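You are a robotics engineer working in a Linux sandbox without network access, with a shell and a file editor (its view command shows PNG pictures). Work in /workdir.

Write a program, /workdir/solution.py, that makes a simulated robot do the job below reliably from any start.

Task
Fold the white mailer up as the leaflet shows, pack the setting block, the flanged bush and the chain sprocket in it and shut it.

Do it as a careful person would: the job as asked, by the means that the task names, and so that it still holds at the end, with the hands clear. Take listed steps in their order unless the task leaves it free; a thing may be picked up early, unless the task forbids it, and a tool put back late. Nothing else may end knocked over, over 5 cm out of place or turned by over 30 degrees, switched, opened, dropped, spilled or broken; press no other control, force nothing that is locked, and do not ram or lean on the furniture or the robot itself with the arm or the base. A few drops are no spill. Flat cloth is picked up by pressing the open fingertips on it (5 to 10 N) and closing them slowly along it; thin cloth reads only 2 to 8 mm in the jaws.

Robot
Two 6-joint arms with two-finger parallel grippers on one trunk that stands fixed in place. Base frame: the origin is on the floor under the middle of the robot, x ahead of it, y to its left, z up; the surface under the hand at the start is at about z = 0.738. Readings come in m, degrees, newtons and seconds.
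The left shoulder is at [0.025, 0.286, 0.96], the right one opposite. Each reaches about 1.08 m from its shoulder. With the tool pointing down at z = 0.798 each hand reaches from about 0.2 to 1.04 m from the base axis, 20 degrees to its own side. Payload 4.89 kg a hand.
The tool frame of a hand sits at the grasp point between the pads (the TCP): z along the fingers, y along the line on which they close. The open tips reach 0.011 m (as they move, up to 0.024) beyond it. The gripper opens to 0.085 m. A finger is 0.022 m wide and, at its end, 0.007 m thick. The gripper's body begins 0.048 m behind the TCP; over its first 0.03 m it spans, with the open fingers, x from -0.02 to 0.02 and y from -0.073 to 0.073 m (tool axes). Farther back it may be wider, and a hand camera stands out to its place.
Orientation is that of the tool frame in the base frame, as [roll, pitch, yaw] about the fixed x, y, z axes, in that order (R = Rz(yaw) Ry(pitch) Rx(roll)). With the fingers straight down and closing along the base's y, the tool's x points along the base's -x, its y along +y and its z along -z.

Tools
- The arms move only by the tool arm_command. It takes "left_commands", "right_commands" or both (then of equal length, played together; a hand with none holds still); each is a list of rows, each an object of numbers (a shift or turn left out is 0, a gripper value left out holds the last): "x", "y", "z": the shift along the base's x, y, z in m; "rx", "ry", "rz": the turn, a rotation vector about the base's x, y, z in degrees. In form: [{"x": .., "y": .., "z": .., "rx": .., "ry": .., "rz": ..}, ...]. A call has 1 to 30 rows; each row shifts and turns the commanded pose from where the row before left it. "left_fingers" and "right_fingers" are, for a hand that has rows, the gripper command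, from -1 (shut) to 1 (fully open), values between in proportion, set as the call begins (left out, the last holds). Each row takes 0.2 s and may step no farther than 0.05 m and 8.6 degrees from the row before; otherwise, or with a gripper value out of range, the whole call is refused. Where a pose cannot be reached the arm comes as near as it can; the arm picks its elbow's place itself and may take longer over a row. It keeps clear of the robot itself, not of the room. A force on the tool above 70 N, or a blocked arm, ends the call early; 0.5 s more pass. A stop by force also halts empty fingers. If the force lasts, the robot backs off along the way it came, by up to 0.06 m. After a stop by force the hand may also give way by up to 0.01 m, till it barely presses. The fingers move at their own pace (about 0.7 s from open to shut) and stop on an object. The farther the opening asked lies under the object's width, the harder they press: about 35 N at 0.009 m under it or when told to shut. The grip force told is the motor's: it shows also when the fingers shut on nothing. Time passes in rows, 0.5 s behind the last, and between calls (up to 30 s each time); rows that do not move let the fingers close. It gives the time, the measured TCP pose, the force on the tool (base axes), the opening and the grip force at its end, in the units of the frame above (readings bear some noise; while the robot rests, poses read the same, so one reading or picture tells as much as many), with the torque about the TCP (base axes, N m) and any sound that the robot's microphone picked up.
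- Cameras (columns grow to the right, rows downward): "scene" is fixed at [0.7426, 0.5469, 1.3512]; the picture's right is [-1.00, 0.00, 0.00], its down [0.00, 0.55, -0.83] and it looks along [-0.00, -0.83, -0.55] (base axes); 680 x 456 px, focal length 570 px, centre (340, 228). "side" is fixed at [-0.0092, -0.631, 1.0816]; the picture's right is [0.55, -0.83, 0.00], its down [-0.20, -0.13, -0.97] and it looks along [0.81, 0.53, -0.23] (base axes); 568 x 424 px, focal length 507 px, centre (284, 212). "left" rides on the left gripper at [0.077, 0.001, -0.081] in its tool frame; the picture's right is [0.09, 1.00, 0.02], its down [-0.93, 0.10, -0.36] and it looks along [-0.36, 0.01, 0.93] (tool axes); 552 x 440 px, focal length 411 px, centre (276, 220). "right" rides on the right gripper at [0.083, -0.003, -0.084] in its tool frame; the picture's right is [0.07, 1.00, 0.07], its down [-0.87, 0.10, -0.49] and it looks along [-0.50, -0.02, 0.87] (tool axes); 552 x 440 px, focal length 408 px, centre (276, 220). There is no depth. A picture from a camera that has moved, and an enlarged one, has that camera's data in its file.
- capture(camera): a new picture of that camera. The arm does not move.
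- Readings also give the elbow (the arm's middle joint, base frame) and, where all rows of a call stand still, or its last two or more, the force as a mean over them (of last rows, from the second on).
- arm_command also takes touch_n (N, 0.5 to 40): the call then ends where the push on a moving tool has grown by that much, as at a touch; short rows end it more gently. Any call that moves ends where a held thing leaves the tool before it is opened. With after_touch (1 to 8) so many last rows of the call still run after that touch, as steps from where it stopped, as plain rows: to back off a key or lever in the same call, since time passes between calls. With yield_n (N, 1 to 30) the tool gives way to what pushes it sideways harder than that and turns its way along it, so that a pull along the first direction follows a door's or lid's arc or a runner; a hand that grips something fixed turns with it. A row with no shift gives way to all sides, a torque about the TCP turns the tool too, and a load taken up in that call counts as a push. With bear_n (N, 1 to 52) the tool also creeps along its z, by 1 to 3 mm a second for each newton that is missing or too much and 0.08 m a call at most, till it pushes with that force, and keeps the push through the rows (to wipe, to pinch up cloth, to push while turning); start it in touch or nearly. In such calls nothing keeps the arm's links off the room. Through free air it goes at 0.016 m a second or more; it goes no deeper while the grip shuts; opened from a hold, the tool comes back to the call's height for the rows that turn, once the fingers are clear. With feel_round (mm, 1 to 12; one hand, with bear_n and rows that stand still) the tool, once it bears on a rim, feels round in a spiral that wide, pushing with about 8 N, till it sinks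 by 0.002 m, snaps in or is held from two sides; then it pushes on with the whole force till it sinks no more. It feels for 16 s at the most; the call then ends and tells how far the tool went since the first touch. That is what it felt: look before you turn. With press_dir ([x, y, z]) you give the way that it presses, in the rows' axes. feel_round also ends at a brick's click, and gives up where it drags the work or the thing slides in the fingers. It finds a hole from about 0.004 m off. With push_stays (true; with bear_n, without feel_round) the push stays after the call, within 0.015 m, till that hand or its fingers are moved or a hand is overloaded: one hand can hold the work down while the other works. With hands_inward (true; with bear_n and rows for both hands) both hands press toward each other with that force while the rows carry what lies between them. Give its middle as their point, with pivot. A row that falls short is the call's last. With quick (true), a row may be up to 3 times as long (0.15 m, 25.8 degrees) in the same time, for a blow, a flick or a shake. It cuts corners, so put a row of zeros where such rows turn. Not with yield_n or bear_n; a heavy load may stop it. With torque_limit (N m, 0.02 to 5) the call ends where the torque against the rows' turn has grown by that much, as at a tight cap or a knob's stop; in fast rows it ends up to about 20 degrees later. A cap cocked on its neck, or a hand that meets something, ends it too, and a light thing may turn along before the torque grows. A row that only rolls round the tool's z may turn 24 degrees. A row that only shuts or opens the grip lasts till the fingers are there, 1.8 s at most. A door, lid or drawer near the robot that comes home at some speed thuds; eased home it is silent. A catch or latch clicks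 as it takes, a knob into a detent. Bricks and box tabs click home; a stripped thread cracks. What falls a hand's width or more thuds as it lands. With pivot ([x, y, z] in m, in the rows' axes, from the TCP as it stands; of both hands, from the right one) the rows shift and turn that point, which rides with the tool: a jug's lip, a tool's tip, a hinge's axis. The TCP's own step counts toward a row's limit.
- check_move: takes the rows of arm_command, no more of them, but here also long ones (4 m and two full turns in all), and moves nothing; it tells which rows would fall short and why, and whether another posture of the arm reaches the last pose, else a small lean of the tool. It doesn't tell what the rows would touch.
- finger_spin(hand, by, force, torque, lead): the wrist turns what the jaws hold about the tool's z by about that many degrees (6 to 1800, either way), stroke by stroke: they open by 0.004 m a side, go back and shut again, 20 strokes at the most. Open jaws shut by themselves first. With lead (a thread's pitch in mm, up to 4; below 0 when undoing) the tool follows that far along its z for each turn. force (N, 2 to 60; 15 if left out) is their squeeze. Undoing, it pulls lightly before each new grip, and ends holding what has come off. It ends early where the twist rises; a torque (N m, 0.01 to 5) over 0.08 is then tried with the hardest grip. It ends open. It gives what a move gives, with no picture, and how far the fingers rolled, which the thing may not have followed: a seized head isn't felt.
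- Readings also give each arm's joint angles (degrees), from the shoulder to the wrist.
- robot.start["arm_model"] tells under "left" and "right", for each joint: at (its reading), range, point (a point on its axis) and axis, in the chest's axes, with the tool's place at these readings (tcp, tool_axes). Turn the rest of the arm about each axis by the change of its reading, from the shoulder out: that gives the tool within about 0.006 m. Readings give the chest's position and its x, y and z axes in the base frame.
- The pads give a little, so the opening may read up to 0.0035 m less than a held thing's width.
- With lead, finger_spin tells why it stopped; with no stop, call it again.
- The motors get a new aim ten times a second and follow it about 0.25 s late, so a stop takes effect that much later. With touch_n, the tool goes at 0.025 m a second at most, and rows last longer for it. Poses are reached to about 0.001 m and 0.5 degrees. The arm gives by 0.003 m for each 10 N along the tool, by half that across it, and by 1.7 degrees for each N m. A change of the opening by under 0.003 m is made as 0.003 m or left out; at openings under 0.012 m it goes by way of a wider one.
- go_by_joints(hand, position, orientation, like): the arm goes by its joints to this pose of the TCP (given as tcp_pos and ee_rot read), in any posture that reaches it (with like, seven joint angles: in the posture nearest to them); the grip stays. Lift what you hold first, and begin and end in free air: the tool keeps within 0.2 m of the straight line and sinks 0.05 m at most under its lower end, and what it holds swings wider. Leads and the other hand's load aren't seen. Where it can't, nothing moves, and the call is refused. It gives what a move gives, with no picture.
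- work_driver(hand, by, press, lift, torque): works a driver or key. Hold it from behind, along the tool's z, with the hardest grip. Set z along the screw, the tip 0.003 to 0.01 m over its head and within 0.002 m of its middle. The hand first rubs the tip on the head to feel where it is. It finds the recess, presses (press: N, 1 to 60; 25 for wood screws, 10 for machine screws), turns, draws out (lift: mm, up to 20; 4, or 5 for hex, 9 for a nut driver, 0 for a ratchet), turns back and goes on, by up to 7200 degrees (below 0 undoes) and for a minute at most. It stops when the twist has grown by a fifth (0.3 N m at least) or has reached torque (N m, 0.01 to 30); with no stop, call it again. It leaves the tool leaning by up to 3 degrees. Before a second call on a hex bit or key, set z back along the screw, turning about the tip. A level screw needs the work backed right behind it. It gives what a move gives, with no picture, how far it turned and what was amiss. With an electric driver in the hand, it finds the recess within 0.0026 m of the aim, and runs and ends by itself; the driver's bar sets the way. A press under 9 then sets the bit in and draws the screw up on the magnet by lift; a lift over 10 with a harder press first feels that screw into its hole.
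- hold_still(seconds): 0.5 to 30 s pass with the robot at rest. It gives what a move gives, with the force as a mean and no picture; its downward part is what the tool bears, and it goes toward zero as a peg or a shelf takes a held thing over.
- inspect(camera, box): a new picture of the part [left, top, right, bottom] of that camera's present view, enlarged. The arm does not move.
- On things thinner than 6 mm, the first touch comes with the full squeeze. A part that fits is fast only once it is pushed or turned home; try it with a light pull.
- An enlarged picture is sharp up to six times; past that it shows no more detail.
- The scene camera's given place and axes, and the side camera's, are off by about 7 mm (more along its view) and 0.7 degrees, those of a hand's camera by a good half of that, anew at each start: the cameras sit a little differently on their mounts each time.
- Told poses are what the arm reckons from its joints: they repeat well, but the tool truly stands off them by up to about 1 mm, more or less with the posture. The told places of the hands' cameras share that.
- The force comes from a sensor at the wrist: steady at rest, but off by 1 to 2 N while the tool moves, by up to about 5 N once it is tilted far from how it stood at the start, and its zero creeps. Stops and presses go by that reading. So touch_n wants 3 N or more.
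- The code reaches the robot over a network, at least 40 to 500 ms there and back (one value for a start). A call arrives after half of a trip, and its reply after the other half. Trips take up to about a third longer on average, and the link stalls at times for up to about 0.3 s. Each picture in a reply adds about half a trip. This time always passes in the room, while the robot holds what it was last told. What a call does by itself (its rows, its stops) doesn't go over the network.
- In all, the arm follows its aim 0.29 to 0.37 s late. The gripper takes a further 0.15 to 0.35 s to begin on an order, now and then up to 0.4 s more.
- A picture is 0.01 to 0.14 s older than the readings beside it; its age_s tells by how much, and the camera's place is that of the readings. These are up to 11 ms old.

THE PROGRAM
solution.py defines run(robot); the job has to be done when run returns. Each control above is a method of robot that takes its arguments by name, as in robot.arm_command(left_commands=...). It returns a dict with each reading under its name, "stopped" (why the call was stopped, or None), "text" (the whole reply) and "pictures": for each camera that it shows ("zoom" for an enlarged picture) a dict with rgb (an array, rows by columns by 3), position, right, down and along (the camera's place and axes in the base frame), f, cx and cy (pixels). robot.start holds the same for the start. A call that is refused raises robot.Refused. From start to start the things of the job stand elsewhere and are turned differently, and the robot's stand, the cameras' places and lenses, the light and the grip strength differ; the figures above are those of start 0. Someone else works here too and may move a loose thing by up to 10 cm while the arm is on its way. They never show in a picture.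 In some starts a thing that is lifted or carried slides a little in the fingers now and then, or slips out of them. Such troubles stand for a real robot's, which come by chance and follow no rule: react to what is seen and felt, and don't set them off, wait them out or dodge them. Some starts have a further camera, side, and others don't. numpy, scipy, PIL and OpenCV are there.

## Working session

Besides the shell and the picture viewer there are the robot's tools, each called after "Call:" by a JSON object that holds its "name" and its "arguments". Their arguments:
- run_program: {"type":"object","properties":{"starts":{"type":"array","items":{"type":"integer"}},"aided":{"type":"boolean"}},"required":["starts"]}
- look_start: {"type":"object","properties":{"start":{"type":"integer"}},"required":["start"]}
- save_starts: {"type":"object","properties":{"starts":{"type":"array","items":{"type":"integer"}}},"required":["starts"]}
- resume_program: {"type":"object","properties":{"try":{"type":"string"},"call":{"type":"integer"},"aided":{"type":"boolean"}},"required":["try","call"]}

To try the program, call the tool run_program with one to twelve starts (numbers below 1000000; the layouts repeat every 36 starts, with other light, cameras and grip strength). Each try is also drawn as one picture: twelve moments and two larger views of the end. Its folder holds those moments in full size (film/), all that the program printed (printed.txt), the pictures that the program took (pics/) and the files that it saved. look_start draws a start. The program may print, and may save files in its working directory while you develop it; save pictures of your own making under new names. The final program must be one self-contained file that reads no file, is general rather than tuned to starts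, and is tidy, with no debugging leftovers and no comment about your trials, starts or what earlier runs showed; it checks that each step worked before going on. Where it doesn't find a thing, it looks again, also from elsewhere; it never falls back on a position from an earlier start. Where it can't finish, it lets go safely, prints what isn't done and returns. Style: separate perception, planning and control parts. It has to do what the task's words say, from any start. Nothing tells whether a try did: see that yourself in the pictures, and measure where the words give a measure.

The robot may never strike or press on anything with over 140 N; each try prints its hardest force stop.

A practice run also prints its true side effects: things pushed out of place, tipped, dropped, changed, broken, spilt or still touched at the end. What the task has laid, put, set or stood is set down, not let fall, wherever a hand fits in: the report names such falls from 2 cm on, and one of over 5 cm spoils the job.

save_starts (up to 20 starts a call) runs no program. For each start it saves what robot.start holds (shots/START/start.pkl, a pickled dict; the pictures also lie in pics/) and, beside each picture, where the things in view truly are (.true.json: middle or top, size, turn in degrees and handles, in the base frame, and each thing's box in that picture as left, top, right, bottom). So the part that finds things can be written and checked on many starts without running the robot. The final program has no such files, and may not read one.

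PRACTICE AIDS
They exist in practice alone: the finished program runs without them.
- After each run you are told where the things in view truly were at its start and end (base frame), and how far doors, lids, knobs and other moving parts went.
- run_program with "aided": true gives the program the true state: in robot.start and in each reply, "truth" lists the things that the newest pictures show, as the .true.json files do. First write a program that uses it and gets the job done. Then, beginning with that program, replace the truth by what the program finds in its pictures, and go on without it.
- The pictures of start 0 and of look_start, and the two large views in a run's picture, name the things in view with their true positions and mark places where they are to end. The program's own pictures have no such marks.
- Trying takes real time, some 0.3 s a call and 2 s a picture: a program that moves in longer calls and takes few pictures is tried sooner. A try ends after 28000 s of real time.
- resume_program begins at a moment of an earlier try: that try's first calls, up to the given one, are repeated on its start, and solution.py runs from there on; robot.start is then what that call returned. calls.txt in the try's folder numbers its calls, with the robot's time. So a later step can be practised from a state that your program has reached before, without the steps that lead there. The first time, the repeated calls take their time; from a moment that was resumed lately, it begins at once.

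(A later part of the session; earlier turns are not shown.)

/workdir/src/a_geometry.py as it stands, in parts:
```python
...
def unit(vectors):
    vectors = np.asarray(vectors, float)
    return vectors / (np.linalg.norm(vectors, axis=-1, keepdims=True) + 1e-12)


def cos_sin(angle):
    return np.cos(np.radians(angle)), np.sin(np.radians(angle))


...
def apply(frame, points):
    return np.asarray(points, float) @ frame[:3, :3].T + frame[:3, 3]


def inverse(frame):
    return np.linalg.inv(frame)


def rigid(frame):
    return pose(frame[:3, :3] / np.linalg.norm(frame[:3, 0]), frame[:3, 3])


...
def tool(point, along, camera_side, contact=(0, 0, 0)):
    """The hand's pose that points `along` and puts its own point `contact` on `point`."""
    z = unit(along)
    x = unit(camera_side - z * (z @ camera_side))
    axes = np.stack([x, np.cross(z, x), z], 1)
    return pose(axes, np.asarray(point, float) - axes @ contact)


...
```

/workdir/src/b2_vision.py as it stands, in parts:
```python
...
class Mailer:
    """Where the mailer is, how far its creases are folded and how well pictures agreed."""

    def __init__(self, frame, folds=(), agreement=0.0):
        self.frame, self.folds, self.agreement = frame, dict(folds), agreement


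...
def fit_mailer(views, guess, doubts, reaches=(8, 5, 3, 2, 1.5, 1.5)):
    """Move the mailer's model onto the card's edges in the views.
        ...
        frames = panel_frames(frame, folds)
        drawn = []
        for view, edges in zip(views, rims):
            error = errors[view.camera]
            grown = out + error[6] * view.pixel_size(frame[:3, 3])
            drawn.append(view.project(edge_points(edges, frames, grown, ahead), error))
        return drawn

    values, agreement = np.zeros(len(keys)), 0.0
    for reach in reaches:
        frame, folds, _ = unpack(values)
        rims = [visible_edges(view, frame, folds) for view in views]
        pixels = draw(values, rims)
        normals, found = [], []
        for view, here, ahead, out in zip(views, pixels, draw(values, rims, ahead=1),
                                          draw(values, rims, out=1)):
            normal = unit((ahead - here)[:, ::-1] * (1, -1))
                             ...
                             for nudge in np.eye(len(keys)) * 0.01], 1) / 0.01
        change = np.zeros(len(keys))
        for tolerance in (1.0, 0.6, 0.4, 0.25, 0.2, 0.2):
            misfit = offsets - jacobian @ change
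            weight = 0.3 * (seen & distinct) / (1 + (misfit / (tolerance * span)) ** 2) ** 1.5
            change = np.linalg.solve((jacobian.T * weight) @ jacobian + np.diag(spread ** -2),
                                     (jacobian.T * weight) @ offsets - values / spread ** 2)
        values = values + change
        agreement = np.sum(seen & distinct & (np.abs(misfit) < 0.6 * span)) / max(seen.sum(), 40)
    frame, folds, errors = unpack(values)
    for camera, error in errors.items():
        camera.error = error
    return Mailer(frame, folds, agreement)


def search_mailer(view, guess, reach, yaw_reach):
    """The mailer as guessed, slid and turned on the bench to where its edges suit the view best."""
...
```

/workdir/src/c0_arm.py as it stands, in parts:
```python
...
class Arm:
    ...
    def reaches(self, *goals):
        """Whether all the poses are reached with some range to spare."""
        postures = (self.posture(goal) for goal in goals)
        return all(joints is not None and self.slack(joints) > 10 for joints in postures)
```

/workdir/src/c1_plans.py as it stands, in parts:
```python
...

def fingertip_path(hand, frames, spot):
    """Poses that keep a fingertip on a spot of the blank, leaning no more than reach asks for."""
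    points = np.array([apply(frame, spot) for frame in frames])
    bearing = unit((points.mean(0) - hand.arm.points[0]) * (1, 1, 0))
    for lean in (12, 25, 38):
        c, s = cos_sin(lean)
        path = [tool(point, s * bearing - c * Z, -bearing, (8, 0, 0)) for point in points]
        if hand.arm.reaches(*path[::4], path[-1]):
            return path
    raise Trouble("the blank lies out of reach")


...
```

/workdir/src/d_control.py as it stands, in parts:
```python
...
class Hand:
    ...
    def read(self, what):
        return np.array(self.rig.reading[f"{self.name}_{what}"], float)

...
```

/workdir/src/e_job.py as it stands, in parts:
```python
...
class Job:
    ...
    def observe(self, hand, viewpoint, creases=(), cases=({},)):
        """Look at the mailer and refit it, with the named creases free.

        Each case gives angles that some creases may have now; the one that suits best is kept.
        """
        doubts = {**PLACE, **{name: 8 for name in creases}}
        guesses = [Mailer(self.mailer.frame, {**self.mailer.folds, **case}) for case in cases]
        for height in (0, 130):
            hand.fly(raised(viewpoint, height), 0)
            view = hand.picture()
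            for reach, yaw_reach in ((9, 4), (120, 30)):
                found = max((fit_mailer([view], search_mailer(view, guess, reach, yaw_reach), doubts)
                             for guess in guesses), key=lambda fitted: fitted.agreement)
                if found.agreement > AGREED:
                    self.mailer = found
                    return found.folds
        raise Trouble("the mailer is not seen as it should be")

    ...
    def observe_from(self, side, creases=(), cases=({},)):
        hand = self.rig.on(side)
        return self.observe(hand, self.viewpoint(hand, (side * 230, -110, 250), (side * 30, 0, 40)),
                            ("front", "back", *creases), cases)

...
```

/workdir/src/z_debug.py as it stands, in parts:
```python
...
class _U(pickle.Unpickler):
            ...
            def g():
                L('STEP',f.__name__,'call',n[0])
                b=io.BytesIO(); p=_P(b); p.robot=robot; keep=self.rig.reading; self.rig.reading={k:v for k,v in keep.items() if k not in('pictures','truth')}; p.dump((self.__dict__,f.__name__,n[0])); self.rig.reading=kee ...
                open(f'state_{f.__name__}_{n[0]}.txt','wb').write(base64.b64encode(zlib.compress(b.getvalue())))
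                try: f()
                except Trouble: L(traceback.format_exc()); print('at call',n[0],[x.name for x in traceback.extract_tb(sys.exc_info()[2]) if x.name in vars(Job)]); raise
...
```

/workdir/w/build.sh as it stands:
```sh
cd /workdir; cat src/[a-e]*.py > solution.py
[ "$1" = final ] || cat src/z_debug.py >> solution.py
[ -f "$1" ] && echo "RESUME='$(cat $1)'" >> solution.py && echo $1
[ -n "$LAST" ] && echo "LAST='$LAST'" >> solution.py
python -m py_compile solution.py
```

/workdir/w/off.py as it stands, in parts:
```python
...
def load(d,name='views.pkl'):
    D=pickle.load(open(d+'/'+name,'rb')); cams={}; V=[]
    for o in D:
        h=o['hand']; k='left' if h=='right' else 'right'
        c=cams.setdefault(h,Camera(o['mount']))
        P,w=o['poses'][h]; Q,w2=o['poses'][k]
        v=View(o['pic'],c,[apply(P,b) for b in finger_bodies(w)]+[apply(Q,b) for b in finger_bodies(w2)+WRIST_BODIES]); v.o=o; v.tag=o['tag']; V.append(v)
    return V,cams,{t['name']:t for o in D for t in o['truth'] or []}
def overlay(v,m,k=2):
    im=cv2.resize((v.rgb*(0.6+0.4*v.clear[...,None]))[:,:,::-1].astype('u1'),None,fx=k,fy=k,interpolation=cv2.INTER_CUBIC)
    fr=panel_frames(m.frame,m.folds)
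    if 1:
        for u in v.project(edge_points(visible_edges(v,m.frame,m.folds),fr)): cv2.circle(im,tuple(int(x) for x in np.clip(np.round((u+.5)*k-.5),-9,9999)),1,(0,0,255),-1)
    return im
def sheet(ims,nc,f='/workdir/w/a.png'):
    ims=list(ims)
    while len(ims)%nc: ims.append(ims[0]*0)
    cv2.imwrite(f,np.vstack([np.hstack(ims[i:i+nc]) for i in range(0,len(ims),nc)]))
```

Call:
{"name": "run_program", "arguments": {"starts": [28], "aided": true}}

```text
start 28: the program ran to its end; ended at 593 s after 262 calls; force stops 0; side effects: spares box is still touched; picture: runs/048_start28/film.png
truly, at the start (base frame, m): white mailer middle [0.739, -0.076, 0.746], turned -87.0 degrees; setting block middle [0.897, 0.148, 0.754], turned -17.0 degrees; white mailer inside top [0.743, -0.076, 0.747], turned -87.0 degrees; flanged bush middle [0.927, -0.371, 0.754], turned -156.0 degrees; chain sprocket middle [0.758, 0.278, 0.755], turned 176.0 degrees; white mailer right inner wall middle [0.747, -0.238, 0.746], turned to 0.0 degrees (shut 90.0, open 0.0); white mailer right front ear middle [0.67, -0.182, 0.746], turned to -0.0 degrees (shut 90.0, open 0.0); white mailer right wall top middle [0.746, -0.211, 0.746], turned to -0.0 degrees (shut 90.0, open 0.0); white mailer right outer wall middle [0.744, -0.184, 0.746], turned to -0.0 degrees (shut 90.0, open 0.0); white mailer left front ear middle [0.659, 0.022, 0.746], turned to -0.0 degrees (shut 90.0, open 0.0); white mailer left inner wall middle [0.73, 0.087, 0.746], turned to 0.0 degrees (shut 90.0, open 0.0); white mailer left wall top middle [0.731, 0.06, 0.746], turned to -0.0 degrees (shut 90.0, open 0.0); white mailer right back ear middle [0.819, -0.174, 0.746], turned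 to 0.0 degrees (shut 90.0, open 0.0); white mailer left outer wall middle [0.733, 0.032, 0.746], turned to -0.0 degrees (shut 90.0, open 0.0); white mailer front wall middle [0.663, -0.08, 0.746], turned to 0.0 degrees (shut 90.0, open 0.0); white mailer left back ear middle [0.808, 0.03, 0.746], turned to 0.0 degrees (shut 90.0, open 0.0)
truly, at the end (base frame, m): white mailer middle [0.619, -0.003, 0.746], turned -102.0 degrees; setting block middle [0.908, 0.225, 0.754], turned -76.0 degrees; white mailer inside top [0.623, -0.004, 0.747], turned -102.0 degrees; flanged bush middle [0.927, -0.371, 0.754], turned -156.0 degrees; chain sprocket middle [0.806, 0.327, 0.755], turned 176.0 degrees; white mailer right outer wall middle [0.597, -0.109, 0.746], turned to 0.0 degrees (shut 90.0, open 0.0); white mailer back wall middle [0.675, -0.015, 0.77], turned to 76.0 degrees (shut 90.0, open 0.0); white mailer right back ear middle [0.654, -0.115, 0.768], turned to -0.2 degrees (shut 90.0, open 0.0); white mailer front wall middle [0.564, 0.008, 0.77], turned to 78.6 degrees (shut 90.0, open 0.0); white mailer right front ear middle [0.543, -0.092, 0.769], turned to -1.4 degrees (shut 90.0, open 0.0); white mailer right wall top middle [0.591, -0.136, 0.746], turned to -0.0 degrees (shut 90.0, open 0.0); white mailer right lid wing middle [0.675, -0.106, 0.843], turned to 0.1 degrees (shut 90.0, open 0.0); white mailer lid middle [0.693, -0.019, 0.842], turned to -0.3 degrees (shut 90.0, open 0.0); white mailer right inner wall middle [0.586, -0.163, 0.746], turned to 0.0 degrees (shut 90.0, open 0.0); white mailer left back ear middle [0.67, 0.066, 0.774], turned to 94.2 degrees (shut 90.0, open 0.0); white mailer left front ear middle [0.601, 0.078, 0.773], turned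 to 100.8 degrees (shut 90.0, open 0.0)
truly, parts that move: white mailer right inner wall turns from 90 (shut) to 0 (open) degrees: 0 at the start, 0 to 0.1 on the way, 0 at the end; white mailer right front ear turns from 90 (shut) to 0 (open) degrees: -0 at the start, -3.2 to -0 on the way, -1.4 at the end; white mailer right wall top turns from 90 (shut) to 0 (open) degrees: -0 at the start, -0.1 to -0 on the way, -0 at the end; white mailer right outer wall turns from 90 (shut) to 0 (open) degrees: -0 at the start, -2.2 to -0 on the way, 0 at the end; white mailer left front ear turns from 90 (shut) to 0 (open) degrees: -0 at the start, -6.3 to 172 on the way, 100.8 at the end; white mailer left inner wall turns from 90 (shut) to 0 (open) degrees: 0 at the start, 0 to 0.1 on the way, 0.1 at the end; white mailer left wall top turns from 90 (shut) to 0 (open) degrees: -0 at the start, -0 to 0.2 on the way, 0.2 at the end; white mailer right back ear turns from 90 (shut) to 0 (open) degrees: 0 at the start, -3.8 to 0.1 on the way, -0.2 at the end
at call 262 ['fold_sides', 'fold_ears']
Stopped: an ear does not stay folded in. Not done: fold in the ears and roll the side walls over them; pack the parts; fold the lid's wings and flap; shut the lid.
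```

```bash
cd /workdir; grep -v '^   [0-9]' runs/048_start28/log.txt | grep -v '^  ' | cut -c1-220; grep '!!' runs/048_start28/log.txt | sed 's/.*!!//' | sed 's/[0-9.-]\+/N/g' | sort | uniq -c
```

```text
STEP survey call 0
SEE #9 call 24 agr 1.00 [738.5 -75.4 743.9] -86.9 err [-0.6 -0.  -0.6] 0.1
CAL True [-0.01, -1.01, -7.38, -0.07, 0.19, -0.04, -0.15] [-2.39, 1.8, 1.81, 0.25, 0.2, -0.17, -0.06] 1.0032
SEE #9 call 28 agr 1.00 [738.7 -75.5 745.1] -87.0 err [-0.5  0.2  0.6] 0.0
CAL True [-0.08, -1.15, -8.74, -0.17, 0.21, -0.02, -0.16] [-2.56, 1.95, 0.52, 0.18, 0.2, -0.16, -0.08] 1.0039
PART #9 chain sprocket True 0.76 [756.  277.5 745.1] 0 1.04 err [-2.  -0.5]
PART #9 setting block True 0.28 [897.  148.5 745.1] 160 0.96 err [0.  0.5]
PART #9 flanged bush True 0.41 [ 927.  -370.5  745.1] 0 0.96 err [0.  0.5]
PART #10 chain sprocket True 0.87 [757.  279.  745.1] 0 1.08 err [-1.  1.]
PART #11 setting block True 0.56 [896.5 149.5 745.1] 164 0.96 err [-0.5  1.5]
PART #12 flanged bush True 0.8 [ 927.5 -371.   745.1] 0 1.0 err [0.5 0. ]
STEP slide_blank call 36
PART #13 chain sprocket True 0.87 [756.5 279.5 745.1] 0 1.08 err [-1.5  1.5]
PART #14 chain sprocket True 0.89 [756.5 279.5 745.1] 0 1.08 err [-1.5  1.5]
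PART #15 chain sprocket True 0.87 [805.4 327.8 745.1] 0 1.08 err [-0.6  0.8]
SEE #16 call 57 agr 1.00 [738.7 -75.5 745.1] -87.0 err [-0.5  0.1  0.6] 0.0
PART #17 setting block True 0.56 [896.  149.  745.1] 164 0.96 err [-1.  1.]
PART #18 setting block True 0.57 [896.  149.5 745.1] 162 0.96 err [-1.   1.5]
PART #19 setting block True 0.57 [907.3 225.7 745.1] 104 0.96 err [-0.7  0.7]
SEE #20 call 78 agr 1.00 [739.2 -75.5 745.1] -86.9 err [-0.4  0.6  0.6] 0.1
SEE #21 call 86 agr 1.00 [695.3 -34.  745.1] -87.8 err [0.  0.1 0.6] 0.2
SEE #22 call 97 agr 1.00 [663.6   3.1 745.1] -107.4 err [-0.4  0.5  0.6] -0.4
SEE #23 call 108 agr 1.00 [651.2  14.9 745.1] -120.6 err [0.1 0.  0.6] 0.4
SEE #24 call 116 agr 1.00 [685.4   5.9 745.1] -120.6 err [-0.5  0.2  0.6] 0.4
SEE #25 call 127 agr 1.00 [666.2  12.2 745.1] -138.9 err [-0.2 -0.   0.6] 0.1
SEE #26 call 138 agr 1.00 [694.1  20.1 745.1] -156.4 err [-0.7 -0.3  0.6] -0.4
SEE #27 call 149 agr 1.00 [645.4  -7.4 745.1] 174.8 err [-0.2 -0.4  0.6] -0.2
SEE #28 call 160 agr 1.00 [644.9  -8.6 745.1] 170.2 err [-0.6 -0.   0.6] 0.2
SEE #36 call 183 agr 0.99 [644.6  -8.4 744.8] 170.1 err [-0.3 -0.3  0.3] 0.1
CAL True [0.31, -0.4, -9.18, -0.09, 0.12, -0.01, -0.03] [-2.01, 2.22, 0.83, 0.25, 0.13, -0.13, -0.05] 1.0033
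STEP raise_walls call 183
SEE #37 call 185 agr 0.98 [644.2  -8.1 744.8] 170.1 err [ 0.3 -0.5  0.3] 0.1 front=-0/0 back=0/0
SEE #38 call 200 agr 0.84 [645.2  -7.3 744.8] 170.3 err [ 0.2 -0.7  0.3] 0.3 front=82/82 back=0/-0
SEE #39 call 214 agr 0.75 [647.1  -7.4 744.8] 169.9 err [-0.1 -0.2  0.3] -0.1 front=80/80 back=80/80
STEP fold_sides call 214
SEE #40 call 222 agr 0.83 [617.8  -2.7 745.1] -101.0 err [-1.   0.1  0.6] -0.0 front=80/82 back=75/75
SEE #41 call 228 agr 0.81 [618.1  -2.7 745.1] -101.0 err [-0.9  0.1  0.6] 0.0 front=80/82 back=75/75
SEE #42 call 244 agr 0.87 [619.1  -3.  745.1] -101.7 err [-0.5  0.3  0.6] 0.3 front=80/78 back=76/76 lfear=0/100 lbear=94/94
SEE #43 call 253 agr 0.89 [619.1  -3.  745.1] -101.8 err [-0.4  0.   0.6] 0.2 front=80/79 back=76/76 lfear=0/101 lbear=95/94
SEE #44 call 262 agr 0.88 [619.2  -3.1 745.1] -101.8 err [-0.3  0.1  0.6] 0.2 front=80/79 back=76/76 lfear=0/101 lbear=95/94
Traceback (most recent call last):
<run_path>.Trouble: an ear does not stay folded in

BENCH [599.8   0.  745.1] -10.8
      2  stopped in row N (left hand): the force on the tool changed by as much as was asked; the commanded pose now lies on the row's line, as far along as the tool got
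```

```bash
cd /workdir && grep -E '^   (8[0-9]|9[0-7]|10[0-8]) ' runs/048_start28/log.txt | grep stroke | cut -c1-200; cat > w/ov.py <<'E'
exec(open('/workdir/w/off.py').read())
d=glob.glob('runs/'+sys.argv[1]+'*')[0]; V,cams,T=load(d); ims=[]
for a in sys.argv[2:]:
    v=V[int(a)]; v.camera.error=v.o['error']; f=v.o.get('fit') or v.o.get('guess')
    ims.append(overlay(v,Mailer(*f[:2]),1.5) if f else cv2.resize(v.rgb[:,:,::-1].astype('u1'),None,fx=1.5,fy=1.5))
sheet(ims,min(2,len(ims)))
E
python w/ov.py 048 39 41 42 38
```

```text
   80 140.4 stroke r [-2.7 49.  59.8] e[ 0.6 -0.   0. ] F[-0.3  1.  -0.3] w0.0
   81 141.6 stroke r [-3.  49.2  9. ] e[0.3 0.1 0.4] F[0.  0.4 0.5] w0.0
   82 143.1 stroke bear_n r [-4.1 51.   5.1] e[-0.8  2.  -3.5] F[ 0.3 -1.6  8.9] w0.0
   83 147.1 stroke bear_n r [-55.3   0.5   4.8] e[-0.5  2.3 -3.9] F[ 3.8 -0.6 10.2] w0.0
   84 148.4 stroke r [-56.7  -0.2  70. ] e[-1.4 -0.7 -4.6] F[-0.8  0.9  0. ] w0.0
   88 158.8 stroke l [-166.9   37.    59.7] e[-0.1 -0.1 -0.1] F[-0.6 -0.8  0.1] w0.0
   89 160.1 stroke l [-166.9   37.4    8.8] e[-0.   0.3  0.2] F[-0.2 -0.6  0.6] w0.0
   90 163.5 stroke r [167.4  37.4  60.1] e[-0.2  0.   0.3] F[0.2 0.9 0.5] w0.0
   91 164.8 stroke r [167.5  37.9   8.6] e[-0.   0.5 -0. ] F[0.2 0.7 0.4] w0.0
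   92 166.2 stroke bear_n l [-166.9   38.7    3.9] e[-0.1  1.6 -4.7] F[-4.3 -4.7 10.6] w0.0 r [167.5  38.9   4.8] e[-0.1  1.5 -3.9] F[ 0.6 -3.5  9.6] w0.0
   93 170.1 stroke bear_n l [-152.3  126.5    1.5] e[-0.   1.  -7.2] F[-2.5 -3.   6. ] w0.0 r [123.3 -61.4   4.9] e[ 0.5  4.7 -3.8] F[ 2.8  5.5 12.8] w0.0
   94 171.4 stroke l [-151.9  127.4   68.3] e[ 0.4  0.8 -3. ] F[-0.7  0.  -0.4] w0.0 r [122.2 -63.8  67.3] e[-1.1 -2.5 -7.4] F[-0.2  0.6  0.2] w0.0
   100 186.6 stroke l [-159.4  -22.1    8.5] e[ 0.1  0.1 -0.1] F[-0.6 -0.4  0.2] w0.0
   101 189.9 stroke r [84.2 85.2 59.6] e[-0.4 -0.5 -0.2] F[-0.6  0.6  0.4] w0.0
   102 191.2 stroke r [84.9 85.7  8.8] e[0.3 0.1 0.2] F[-0.5  0.7  0.7] w0.0
   103 192.6 stroke bear_n l [-159.7  -20.4    3.9] e[-0.3  1.8 -4.7] F[ 0.  -5.   9.6] w0.0 r [84.  87.1  5. ] e[-0.6  1.5 -3.6] F[ 3.5 -1.5 10.2] w0.0
   104 196.5 stroke bear_n l [-160.3  131.4    1.3] e[-0.5  2.  -7.4] F[-2.3 -5.  12. ] w0.0 r [92.7 47.4  4.7] e[-1.5  4.4 -4. ] F[ 0.8  4.1 10.9] w0.0
   105 197.8 stroke l [-159.6  132.4   65.2] e[ 0.7  1.  -5.9] F[ 0.4 -0.9  0. ] w0.0 r [92.8 44.9 68. ] e[ 0.1 -2.6 -6.5] F[-0.5  0.5  0.6] w0.0
```

View /workdir/w/a.png

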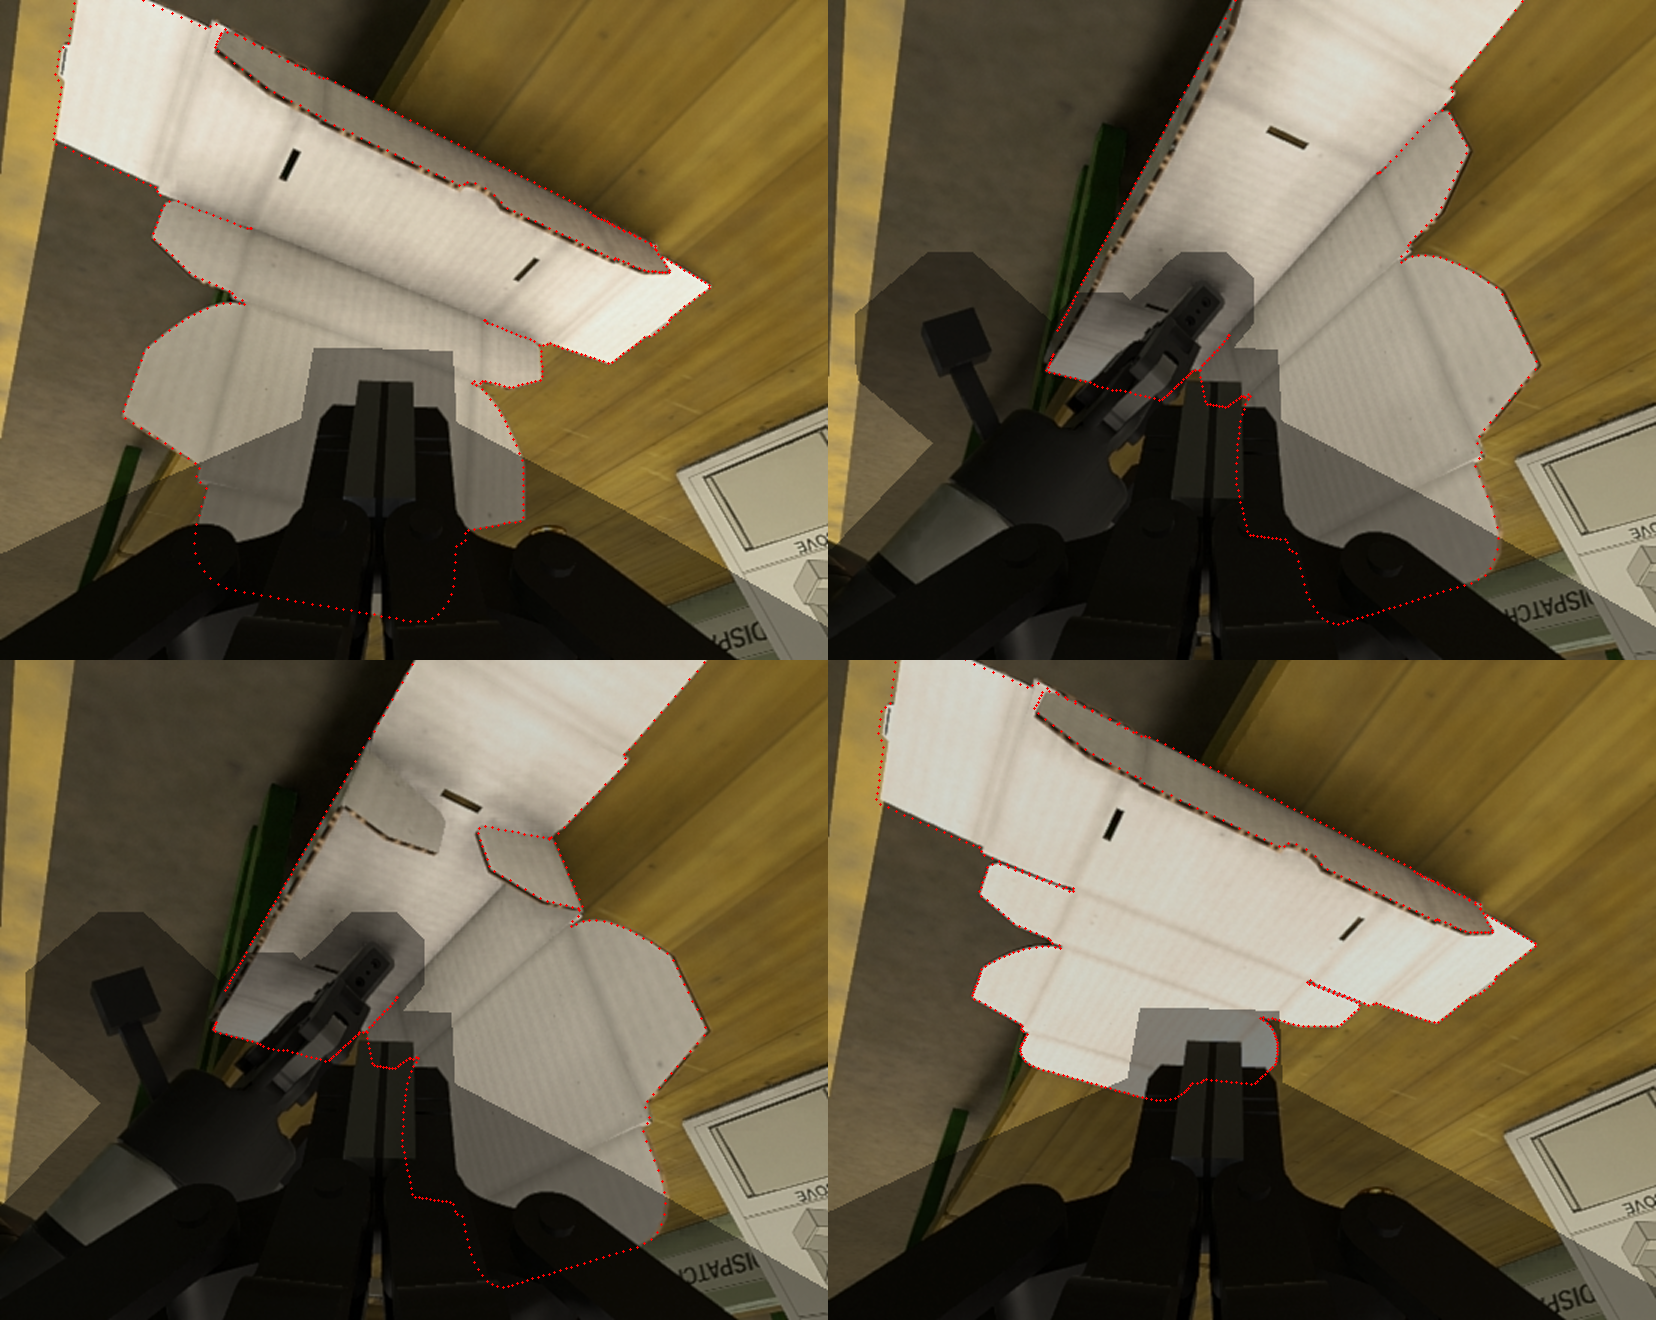

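```bash
cd /workdir && grep -n "bear_n" dev/*.py | cut -c1-220 | head -20; grep -n -B2 -A28 "def slide\|def drag" dev/*.py | cut -c1-200 | head -70
```

```text
dev/e1.py:8:    b.move(left=[b.cmd['left']]*8,bear_n=25,press_dir=[0,0,-1],push_stays=True)
dev/e6.py:9:        fly(b,h,P(30)); go(b,h,[P(7)]); go(b,h,[b.cmd[h]]*4,bear_n=n)
dev/e6.py:11:        go(b,h,[(p0[0],rot([0,0,1],sg*30)@p0[1])],turn=tn,bear_n=n); i=b.info
dev/lib1.py:8:def press(b,h,n,rows=6): return b.move(**{h:[b.cmd[h]]*rows},bear_n=n,press_dir=[0,0,-1],push_stays=True)
dev/lib1.py:86:        b.move(**{h:[b.cmd[h]]*3 for h in pts},bear_n=10)
dev/lib1.py:87:        b.move(**{h:[P(h,t,6) for t in np.linspace(0,1,8)[1:]] for h in pts},turn=5,step=0.015,bear_n=10); print(pts,b.info)
dev/lib1.py:160:    sync(b,h); go(b,h,[b.cmd[h]]*8,bear_n=10,push_stays=True); look(b,(sx*70,0,30),0.08,'n',cam)
dev/lib1.py-69-HALF=[(0,-89.5),(5.5,-91),(9.5,-95),(11,-100.5),(80.5,-100.5),(102.5,-96.5),(127.5,-82.3),(127.5,-53),(133,-53),(133,-49),(186.3,-46),(186.3,46),(133,49),(133,53),(127.5,53),(127.5,82.3
dev/lib1.py-70-OUT=np.array(HALF+[(-x,y) for x,y in HALF[:0:-1]],'f4')
dev/lib1.py:71:def slide(b,G):
dev/lib1.py-72-    for it in range(6):
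dev/lib1.py-73-        F=refit(b); d=(yaw(G)-yaw(F)+180)%360-180; e=G.c-F.c
dev/lib1.py-74-        if abs(d)<1.5 and np.linalg.norm(e)<0.004: break
dev/lib1.py-75-        k=min(1,50/max(abs(d),1)); mid=Frame(F.c,yaw(F)+d*k/2); u=(mid.R.T@A(0,1,0))[:2]
dev/lib1.py-76-        pts={}
dev/lib1.py-77-        for h,sg in (('left',1),('right',-1)):
dev/lib1.py-78-            best=max(((r*cs(a)[0]-abs(a)*1.5,r,a) for r in range(70,171,10) for a in range(-25,26,5) if cv2.pointPolygonTest(OUT,tuple(map(float,R2(*(sg*r*u),a))),True)>14))
dev/lib1.py-79-            pts[h]=R2(*(sg*best[1]*u),best[2])
dev/lib1.py-80-        def P(h,t,z):
dev/lib1.py-81-            H=Frame(F.c+e*t,yaw(F)+d*k*t); R=rot([0,0,1],d*k*(t-.5))@tool((0,0,-1),x=(-1,0,0))
dev/lib1.py-82-            return H.p(*pts[h],z)+A(0,0,.024),R
dev/lib1.py-83-        for h in pts:
dev/lib1.py-84-            if it==0: fly(b,h,P(h,0,60),**{h[0]+'f':-1})
dev/lib1.py-85-        b.move(**{h:[P(h,0,40),P(h,0,6)] for h in pts})
dev/lib1.py-86-        b.move(**{h:[b.cmd[h]]*3 for h in pts},bear_n=10)
dev/lib1.py-87-        b.move(**{h:[P(h,t,6) for t in np.linspace(0,1,8)[1:]] for h in pts},turn=5,step=0.015,bear_n=10); print(pts,b.info)
dev/lib1.py-88-        for n in range(2):
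dev/lib1.py-89-            for h in pts: sync(b,h)
dev/lib1.py-90-            if not b.move(**{h:[b.rel(h,A(0,0,.06))] for h in pts})['stopped']: break
dev/lib1.py-91-        b.move(left=[b.rel('left',A(-.1,0,.05))])
dev/lib1.py-92-    return F
dev/lib1.py-93-def wallpose(F,front,sx,a,back=0):
dev/lib1.py-94-    if front: c,s=cs(45); P=at(F,(sx*(66+back*c),-78-back*s,1.5),(-sx*c,s,0),x=(-sx*s,-c,0)); return about(F,P,(0,-51.5,1.5),(-1,0,0),a)
dev/lib1.py-95-    c,s=cs(30); P=at(F,(sx*(68+back*c),99+back*s,1.5),(-sx*c,-s,0),x=(-sx*s,c,0)); return about(F,P,(0,51.5,1.5),(1,0,0),a)
dev/lib1.py-96-def solve2(a,pose,flip):
dev/lib1.py-97-    q,ok=solve(a,pose)
dev/lib1.py-98-    if flip:
dev/lib1.py-99-        q=q.copy(); q[3]-=np.pi; q[4]*=-1; q[5]+=np.pi; q,ok=a.ik(pose,q); q[5]=(q[5]+np.pi)%(2*np.pi)-np.pi
```

```bash
cd /workdir && grep -l "{'left': " runs/*/printed.txt; grep -h -B1 -A1 "{'left': " runs/*/printed.txt | cut -c1-330 | head -20; grep -E 'stroke bear|^SEE #2' runs/048_start28/log.txt | tail -16 | cut -c1-200
```

```text
runs/023_start28/printed.txt
  frame [ 0.7386 -0.076   0.7445] -86.87
{'left': (np.float64(-156.57936190312358), np.float64(-32.90749802112949)), 'right': (np.float64(156.57936190312358), np.float64(32.90749802112949))}  l: e [ 0.3 -0.2 -3.5] F [-3.5 -2.6  8.7] r: e [ 1.1  2.3 -2.8] F [2.1 3.5 7.8]
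  frame [ 0.6569 -0.039   0.7445] -129.62
{'left': (np.float64(-50.58001431281843), np.float64(-86.26506913064573)), 'right': (np.float64(72.8773780547772), np.float64(153.58674346394966))}  l: e [-0.4 -0.3 -3.5] F [ 0.4 -4.9  9.9] r: e [-1.1  0.3 -2.8] F [-2.5  4.3 10.3]
  frame [ 0.6461 -0.031   0.7445] -173.84
{'left': (np.float64(2.345538376036679), np.float64(-69.96069217586786)), 'right': (np.float64(-5.696307484660506), np.float64(169.90453814139337))}  l: e [-0.1  1.3 -3.5] F [ 3.2 -1.1  8.2] r: e [ 0.1  0.2 -2.6] F [-3.6  2.1  9.4]
  frame [ 0.6436 -0.0293  0.7445] 173.73
{'left': (np.float64(28.01026929922892), np.float64(-85.5302567152974)), 'right': (np.float64(-24.050385738817102), np.float64(168.29016295022743))}  l: e [ 0.3  0.1 -3.5] F [ 4.7 -0.1  9. ] r: e [-0.4  0.3 -2.6] F [-4.8  0.4  9.9]
  frame [ 0.643  -0.0287  0.7445] 171.0
SEE #23 call 108 agr 1.00 [651.2  14.9 745.1] -120.6 err [0.1 0.  0.6] 0.4
   112 212.5 stroke bear_n r [-8.6 46.4  5. ] e[-1.7  0.8 -3.7] F[ 1.4 -0.7  8.7] w0.0
   113 216.6 stroke bear_n r [-16.4  88.9   4.8] e[-4.4 -0.1 -3.8] F[-4.3 -2.1 12.2] w0.0
SEE #24 call 116 agr 1.00 [685.4   5.9 745.1] -120.6 err [-0.5  0.2  0.6] 0.4
   122 235.6 stroke bear_n l [-172.9  -20.6    3.9] e[-1.5  1.8 -4.7] F[-1.  -3.5  8.5] w0.0 r [ 83.1 156.3   4.8] e[-0.7  1.5 -3.9] F[ 2.  -1.8 10.4] w0.0
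   123 239.4 stroke bear_n l [-178.9  100.     1.3] e[-1.7  1.9 -7.4] F[-1.  -7.1 11.1] w0.0 r [131.5  97.7   4.9] e[-2.8  4.9 -3.8] F[-2.7  6.1 13.2] w0.0
SEE #25 call 127 agr 1.00 [666.2  12.2 745.1] -138.9 err [-0.2 -0.   0.6] 0.1
   133 262.0 stroke bear_n l [-94.3 -71.9   3.8] e[-0.9  1.  -4.9] F[ 0.9 -2.4  9.5] w0.0 r [ 81.2 163.6   4.9] e[-1.5  1.1 -3.8] F[ 5.2  0.3 10.7] w0.0
   134 265.9 stroke bear_n l [-160.4    5.1    4.1] e[-0.6  0.7 -4.6] F[ 1.6 -3.   4.2] w0.0 r [ 99.1 140.3   5. ] e[-4.1  3.4 -3.7] F[-2.7  5.4 12. ] w0.0
SEE #26 call 138 agr 1.00 [694.1  20.1 745.1] -156.4 err [-0.7 -0.3  0.6] -0.4
   144 288.6 stroke bear_n l [-45.9 -72.5   3.8] e[-1.   1.4 -4.9] F[ 2.1 -2.7 10.1] w0.0 r [  0.3 222.    5. ] e[-1.9  1.4 -3.6] F[1.5 2.5 9.5] w0.0
   145 292.4 stroke bear_n l [-27.3 -29.9   4.1] e[-1.3  1.4 -4.6] F[-0.9 -2.9  6.4] w0.0 r [174.7 186.    4.7] e[-7.1  3.4 -4. ] F[-8.4  3.3 20.8] w0.0
SEE #27 call 149 agr 1.00 [645.4  -7.4 745.1] 174.8 err [-0.2 -0.4  0.6] -0.2
   155 314.2 stroke bear_n l [-28.7 -76.1   4. ] e[-1.6  0.7 -4.7] F[ 2.4 -0.8  8.7] w0.0 r [  1.9 216.6   4.7] e[-1.1 -0.1 -4. ] F[3.6 1.6 9.9] w0.0
   156 316.4 stroke bear_n l [-35.4 -72.7   4. ] e[-1.9  0.6 -4.7] F[ 5.3 -3.1  9.4] w0.0 r [ 20.7 215.6   4.7] e[-4.9 -0.3 -4. ] F[-6.5  1.2 12.5] w0.0
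SEE #28 call 160 agr 1.00 [644.9  -8.6 745.1] 170.2 err [-0.6 -0.   0.6] 0.2
```

```bash
cd /workdir && python - <<'E'
p='src/c1_plans.py'; s=open(p).read()
old=s[s.index("def fingertip_path"):s.index("        if hand.arm.reaches(*path[::4]")]
s=s.replace(old,'''def fingertip_path(hand, frames, spot):
    """Poses that ride on a spot of the blank, leaning no more than reach asks for."""
    halfway = rigid(frames[len(frames) // 2])
    point = apply(halfway, spot)
    bearing = unit((point - hand.arm.points[0]) * (1, 1, 0))
    for lean in (0, 12, 25, 38):
        c, s = cos_sin(lean)
        local = inverse(halfway) @ tool(point, s * bearing - c * Z, -bearing, (min(lean, 8), 0, 0))
        path = [rigid(frame) @ local for frame in frames]
''')
open(p,'w').write(s)
p='src/b2_vision.py'; s=open(p).read()
s=s.replace('''    """Where the mailer is, how far its creases are folded and how well pictures agreed."""

    def __init__(self, frame, folds=(), agreement=0.0):
        self.frame, self.folds, self.agreement = frame, dict(folds), agreement
''','''    """Where the mailer is, how far its creases are folded, and how many of its edges' points the
    pictures did and did not bear out."""

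    def __init__(self, frame, folds=(), hits=0, misses=0):
        self.frame, self.folds = frame, dict(folds)
        self.agreement, self.evidence = hits / max(hits + misses, 40), hits - misses
''')
s=s.replace("values, agreement = np.zeros(len(keys)), 0.0","values = np.zeros(len(keys))")
s=s.replace("        agreement = np.sum(seen & distinct & (np.abs(misfit) < 0.6 * span)) / max(seen.sum(), 40)\n","    hits = np.sum(seen & distinct & (np.abs(misfit) < 0.6 * span))\n")
s=s.replace("return Mailer(frame, folds, agreement)","return Mailer(frame, folds, hits, seen.sum() - hits)")
open(p,'w').write(s)
p='src/e_job.py'; s=open(p).read()
s=s.replace("key=lambda fitted: fitted.agreement","key=lambda fitted: fitted.evidence")
s=s.replace("(side * 230, -110, 250), (side * 30, 0, 40))","(side * 250, -100, 260), (side * 70, -10, 30))")
s=s.replace("bear_n=10)","bear_n=10, press_dir=[0, 0, -1])")
open(p,'w').write(s)
E
ls runs/048_start28 | grep state; head -3 runs/048_start28/calls.txt | cut -c1-150; sed -n 213,216p runs/048_start28/calls.txt | cut -c1-150; nproc; sh w/build.sh runs/048_start28/state_fold_sides_214.txt
```

```text
state_fold_sides_214.txt
state_raise_walls_183.txt
state_slide_blank_36.txt
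state_survey_0.txt
1 1.7 s arm_command
2 3.7 s arm_command
3 5.4 s arm_command
213 483.8 s arm_command
214 484.1 s capture
215 487.3 s arm_command
216 489.0 s arm_command
2
runs/048_start28/state_fold_sides_214.txt
```

Call:
{"name": "resume_program", "arguments": {"try": "048_start28", "call": 214, "aided": true}}

```text
start 28: the program ran to its end; ended at 593 s after 50 calls; force stops 0; side effects: spares box is still touched; picture: runs/049_start28/film.png
truly, at the start (base frame, m): white mailer middle [0.739, -0.076, 0.746], turned -87.0 degrees; setting block middle [0.897, 0.148, 0.754], turned -17.0 degrees; white mailer inside top [0.743, -0.076, 0.747], turned -87.0 degrees; flanged bush middle [0.927, -0.371, 0.754], turned -156.0 degrees; chain sprocket middle [0.758, 0.278, 0.755], turned 176.0 degrees; white mailer right inner wall middle [0.747, -0.238, 0.746], turned to 0.0 degrees (shut 90.0, open 0.0); white mailer right front ear middle [0.67, -0.182, 0.746], turned to -0.0 degrees (shut 90.0, open 0.0); white mailer right wall top middle [0.746, -0.211, 0.746], turned to -0.0 degrees (shut 90.0, open 0.0); white mailer right outer wall middle [0.744, -0.184, 0.746], turned to -0.0 degrees (shut 90.0, open 0.0); white mailer left front ear middle [0.659, 0.022, 0.746], turned to -0.0 degrees (shut 90.0, open 0.0); white mailer left inner wall middle [0.73, 0.087, 0.746], turned to 0.0 degrees (shut 90.0, open 0.0); white mailer left wall top middle [0.731, 0.06, 0.746], turned to -0.0 degrees (shut 90.0, open 0.0); white mailer right back ear middle [0.819, -0.174, 0.746], turned to 0.0 degrees (shut 90.0, open 0.0); white mailer left outer wall middle [0.733, 0.032, 0.746], turned to -0.0 degrees (shut 90.0, open 0.0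); white mailer front wall middle [0.663, -0.08, 0.746], turned to 0.0 degrees (shut 90.0, open 0.0); white mailer left back ear middle [0.808, 0.03, 0.746], turned to 0.0 degrees (shut 90.0, open 0.0)
truly, at the end (base frame, m): white mailer middle [0.618, -0.004, 0.746], turned -101.0 degrees; setting block middle [0.908, 0.225, 0.754], turned -76.0 degrees; white mailer inside top [0.622, -0.004, 0.747], turned -101.0 degrees; flanged bush middle [0.927, -0.371, 0.754], turned -156.0 degrees; chain sprocket middle [0.806, 0.327, 0.755], turned 176.0 degrees; white mailer right outer wall middle [0.598, -0.11, 0.746], turned to 0.0 degrees (shut 90.0, open 0.0); white mailer back wall middle [0.674, -0.014, 0.77], turned to 77.2 degrees (shut 90.0, open 0.0); white mailer right back ear middle [0.655, -0.115, 0.769], turned to -0.2 degrees (shut 90.0, open 0.0); white mailer front wall middle [0.563, 0.007, 0.77], turned to 78.7 degrees (shut 90.0, open 0.0); white mailer right front ear middle [0.544, -0.093, 0.769], turned to -1.4 degrees (shut 90.0, open 0.0); white mailer right wall top middle [0.593, -0.137, 0.746], turned to -0.0 degrees (shut 90.0, open 0.0); white mailer right lid wing middle [0.674, -0.106, 0.844], turned to 0.1 degrees (shut 90.0, open 0.0); white mailer lid middle [0.691, -0.018, 0.842], turned to -0.3 degrees (shut 90.0, open 0.0); white mailer right inner wall middle [0.588, -0.164, 0.746], turned to 0.0 degrees (shut 90.0, open 0.0); white mailer left back ear middle [0.668, 0.066, 0.773], turned to 94.4 degrees (shut 90.0, open 0.0); white mailer left front ear middle [0.599, 0.078, 0.773], turned to 99.5 degrees (shut 90.0, open 0.0)
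truly, parts that move: white mailer right inner wall turns from 90 (shut) to 0 (open) degrees: 0 at the start, 0 to 0.1 on the way, 0 at the end; white mailer right front ear turns from 90 (shut) to 0 (open) degrees: -0 at the start, -3.2 to -0 on the way, -1.4 at the end; white mailer right wall top turns from 90 (shut) to 0 (open) degrees: -0 at the start, -0.1 to -0 on the way, -0 at the end; white mailer right outer wall turns from 90 (shut) to 0 (open) degrees: -0 at the start, -2.2 to -0 on the way, 0 at the end; white mailer left front ear turns from 90 (shut) to 0 (open) degrees: -0 at the start, -6.3 to 172 on the way, 99.5 at the end; white mailer left inner wall turns from 90 (shut) to 0 (open) degrees: 0 at the start, 0 to 0.1 on the way, 0.1 at the end; white mailer left wall top turns from 90 (shut) to 0 (open) degrees: -0 at the start, -0 to 0.2 on the way, 0.2 at the end; white mailer right back ear turns from 90 (shut) to 0 (open) degrees: 0 at the start, -3.8 to 0.1 on the way, -0.2 at the end
at call 264 ['fold_sides', 'fold_ears']
Stopped: an ear does not stay folded in. Not done: fold in the ears and roll the side walls over them; pack the parts; fold the lid's wings and flap; shut the lid.
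```

```bash
cd /workdir && cat > w/lg.sh <<'E'
for f in /workdir/runs/$1*/log.txt; do echo == $f; grep -v '^  ' $f | grep -v '^Traceback\|^$' | tail -${2:-99} | cut -c1-220;  grep '!!' $f | grep -v 'changed by as much' | cut -c1-330 | tail -${3:-10}; done
E
sh w/lg.sh 049
```

```text
== /workdir/runs/049_start28/log.txt
STEP fold_sides call 214
SEE #1 call 224 agr 0.82 [617.4  -3.8 745.1] -100.8 err [-0.2  0.1  0.6] 0.2 front=80/82 back=75/76
SEE #2 call 230 agr 0.83 [617.8  -4.  745.1] -100.7 err [0.2 0.2 0.6] 0.3 front=80/82 back=76/76
SEE #3 call 246 agr 0.85 [619.9  -4.2 745.1] -100.3 err [-0.2  1.9  0.6] 0.7 front=80/78 back=77/77 lfear=0/99 lbear=95/94
SEE #4 call 255 agr 0.82 [619.9  -4.5 745.1] -100.3 err [0.6 1.8 0.6] 0.7 front=80/78 back=77/77 lfear=0/99 lbear=95/94
SEE #5 call 264 agr 0.89 [618.1  -3.4 745.1] -101.1 err [-0.1 -0.4  0.6] -0.1 front=80/79 back=77/77 lfear=0/100 lbear=94/94
<run_path>.Trouble: an ear does not stay folded in
BENCH [599.8   0.  745.1] -10.8
```

```bash
cd /workdir && cat > w/t5.py <<'E'
exec(open('/workdir/w/off.py').read())
d=glob.glob('runs/'+sys.argv[1]+'*')[0]; V,cams,T=load(d); ims=[]
for a in sys.argv[2:]:
    v=V[int(a)]; v.camera.error=v.o['error']; F,folds,creases,cases=v.o['guess']
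    for c in cases:
        t=time.time(); g=search_mailer(v,Mailer(F,{**folds,**c}),9,4); m=fit_mailer([v],g,{"x": 8, "y": 8, "yaw": 4,**{n:8 for n in creases}})
        print(c,(inverse(F)@g.frame)[:2,3],m.evidence,round(m.agreement,2),[round(m.folds[n]) for n in creases],'%.1f'%(time.time()-t)); ims.append(overlay(v,m,1.5))
sheet(ims[:1]+ims[2:3],2)
E
python w/t5.py 049 3
```

```text
{('front ear', -1): 97, ('back ear', -1): 97} [-0.56  2.94] 107 0.8 [78, 77, 100, 94] 0.1
{('front ear', -1): 97, ('back ear', -1): 0} [0. 0.] 45 0.65 [78, 77, 100, 0] 0.1
{('front ear', -1): 0, ('back ear', -1): 97} [-0.56  2.94] 131 0.85 [80, 77, 0, 95] 0.1
{('front ear', -1): 0, ('back ear', -1): 0} [0. 0.] 78 0.74 [80, 77, 0, 0] 0.1
```

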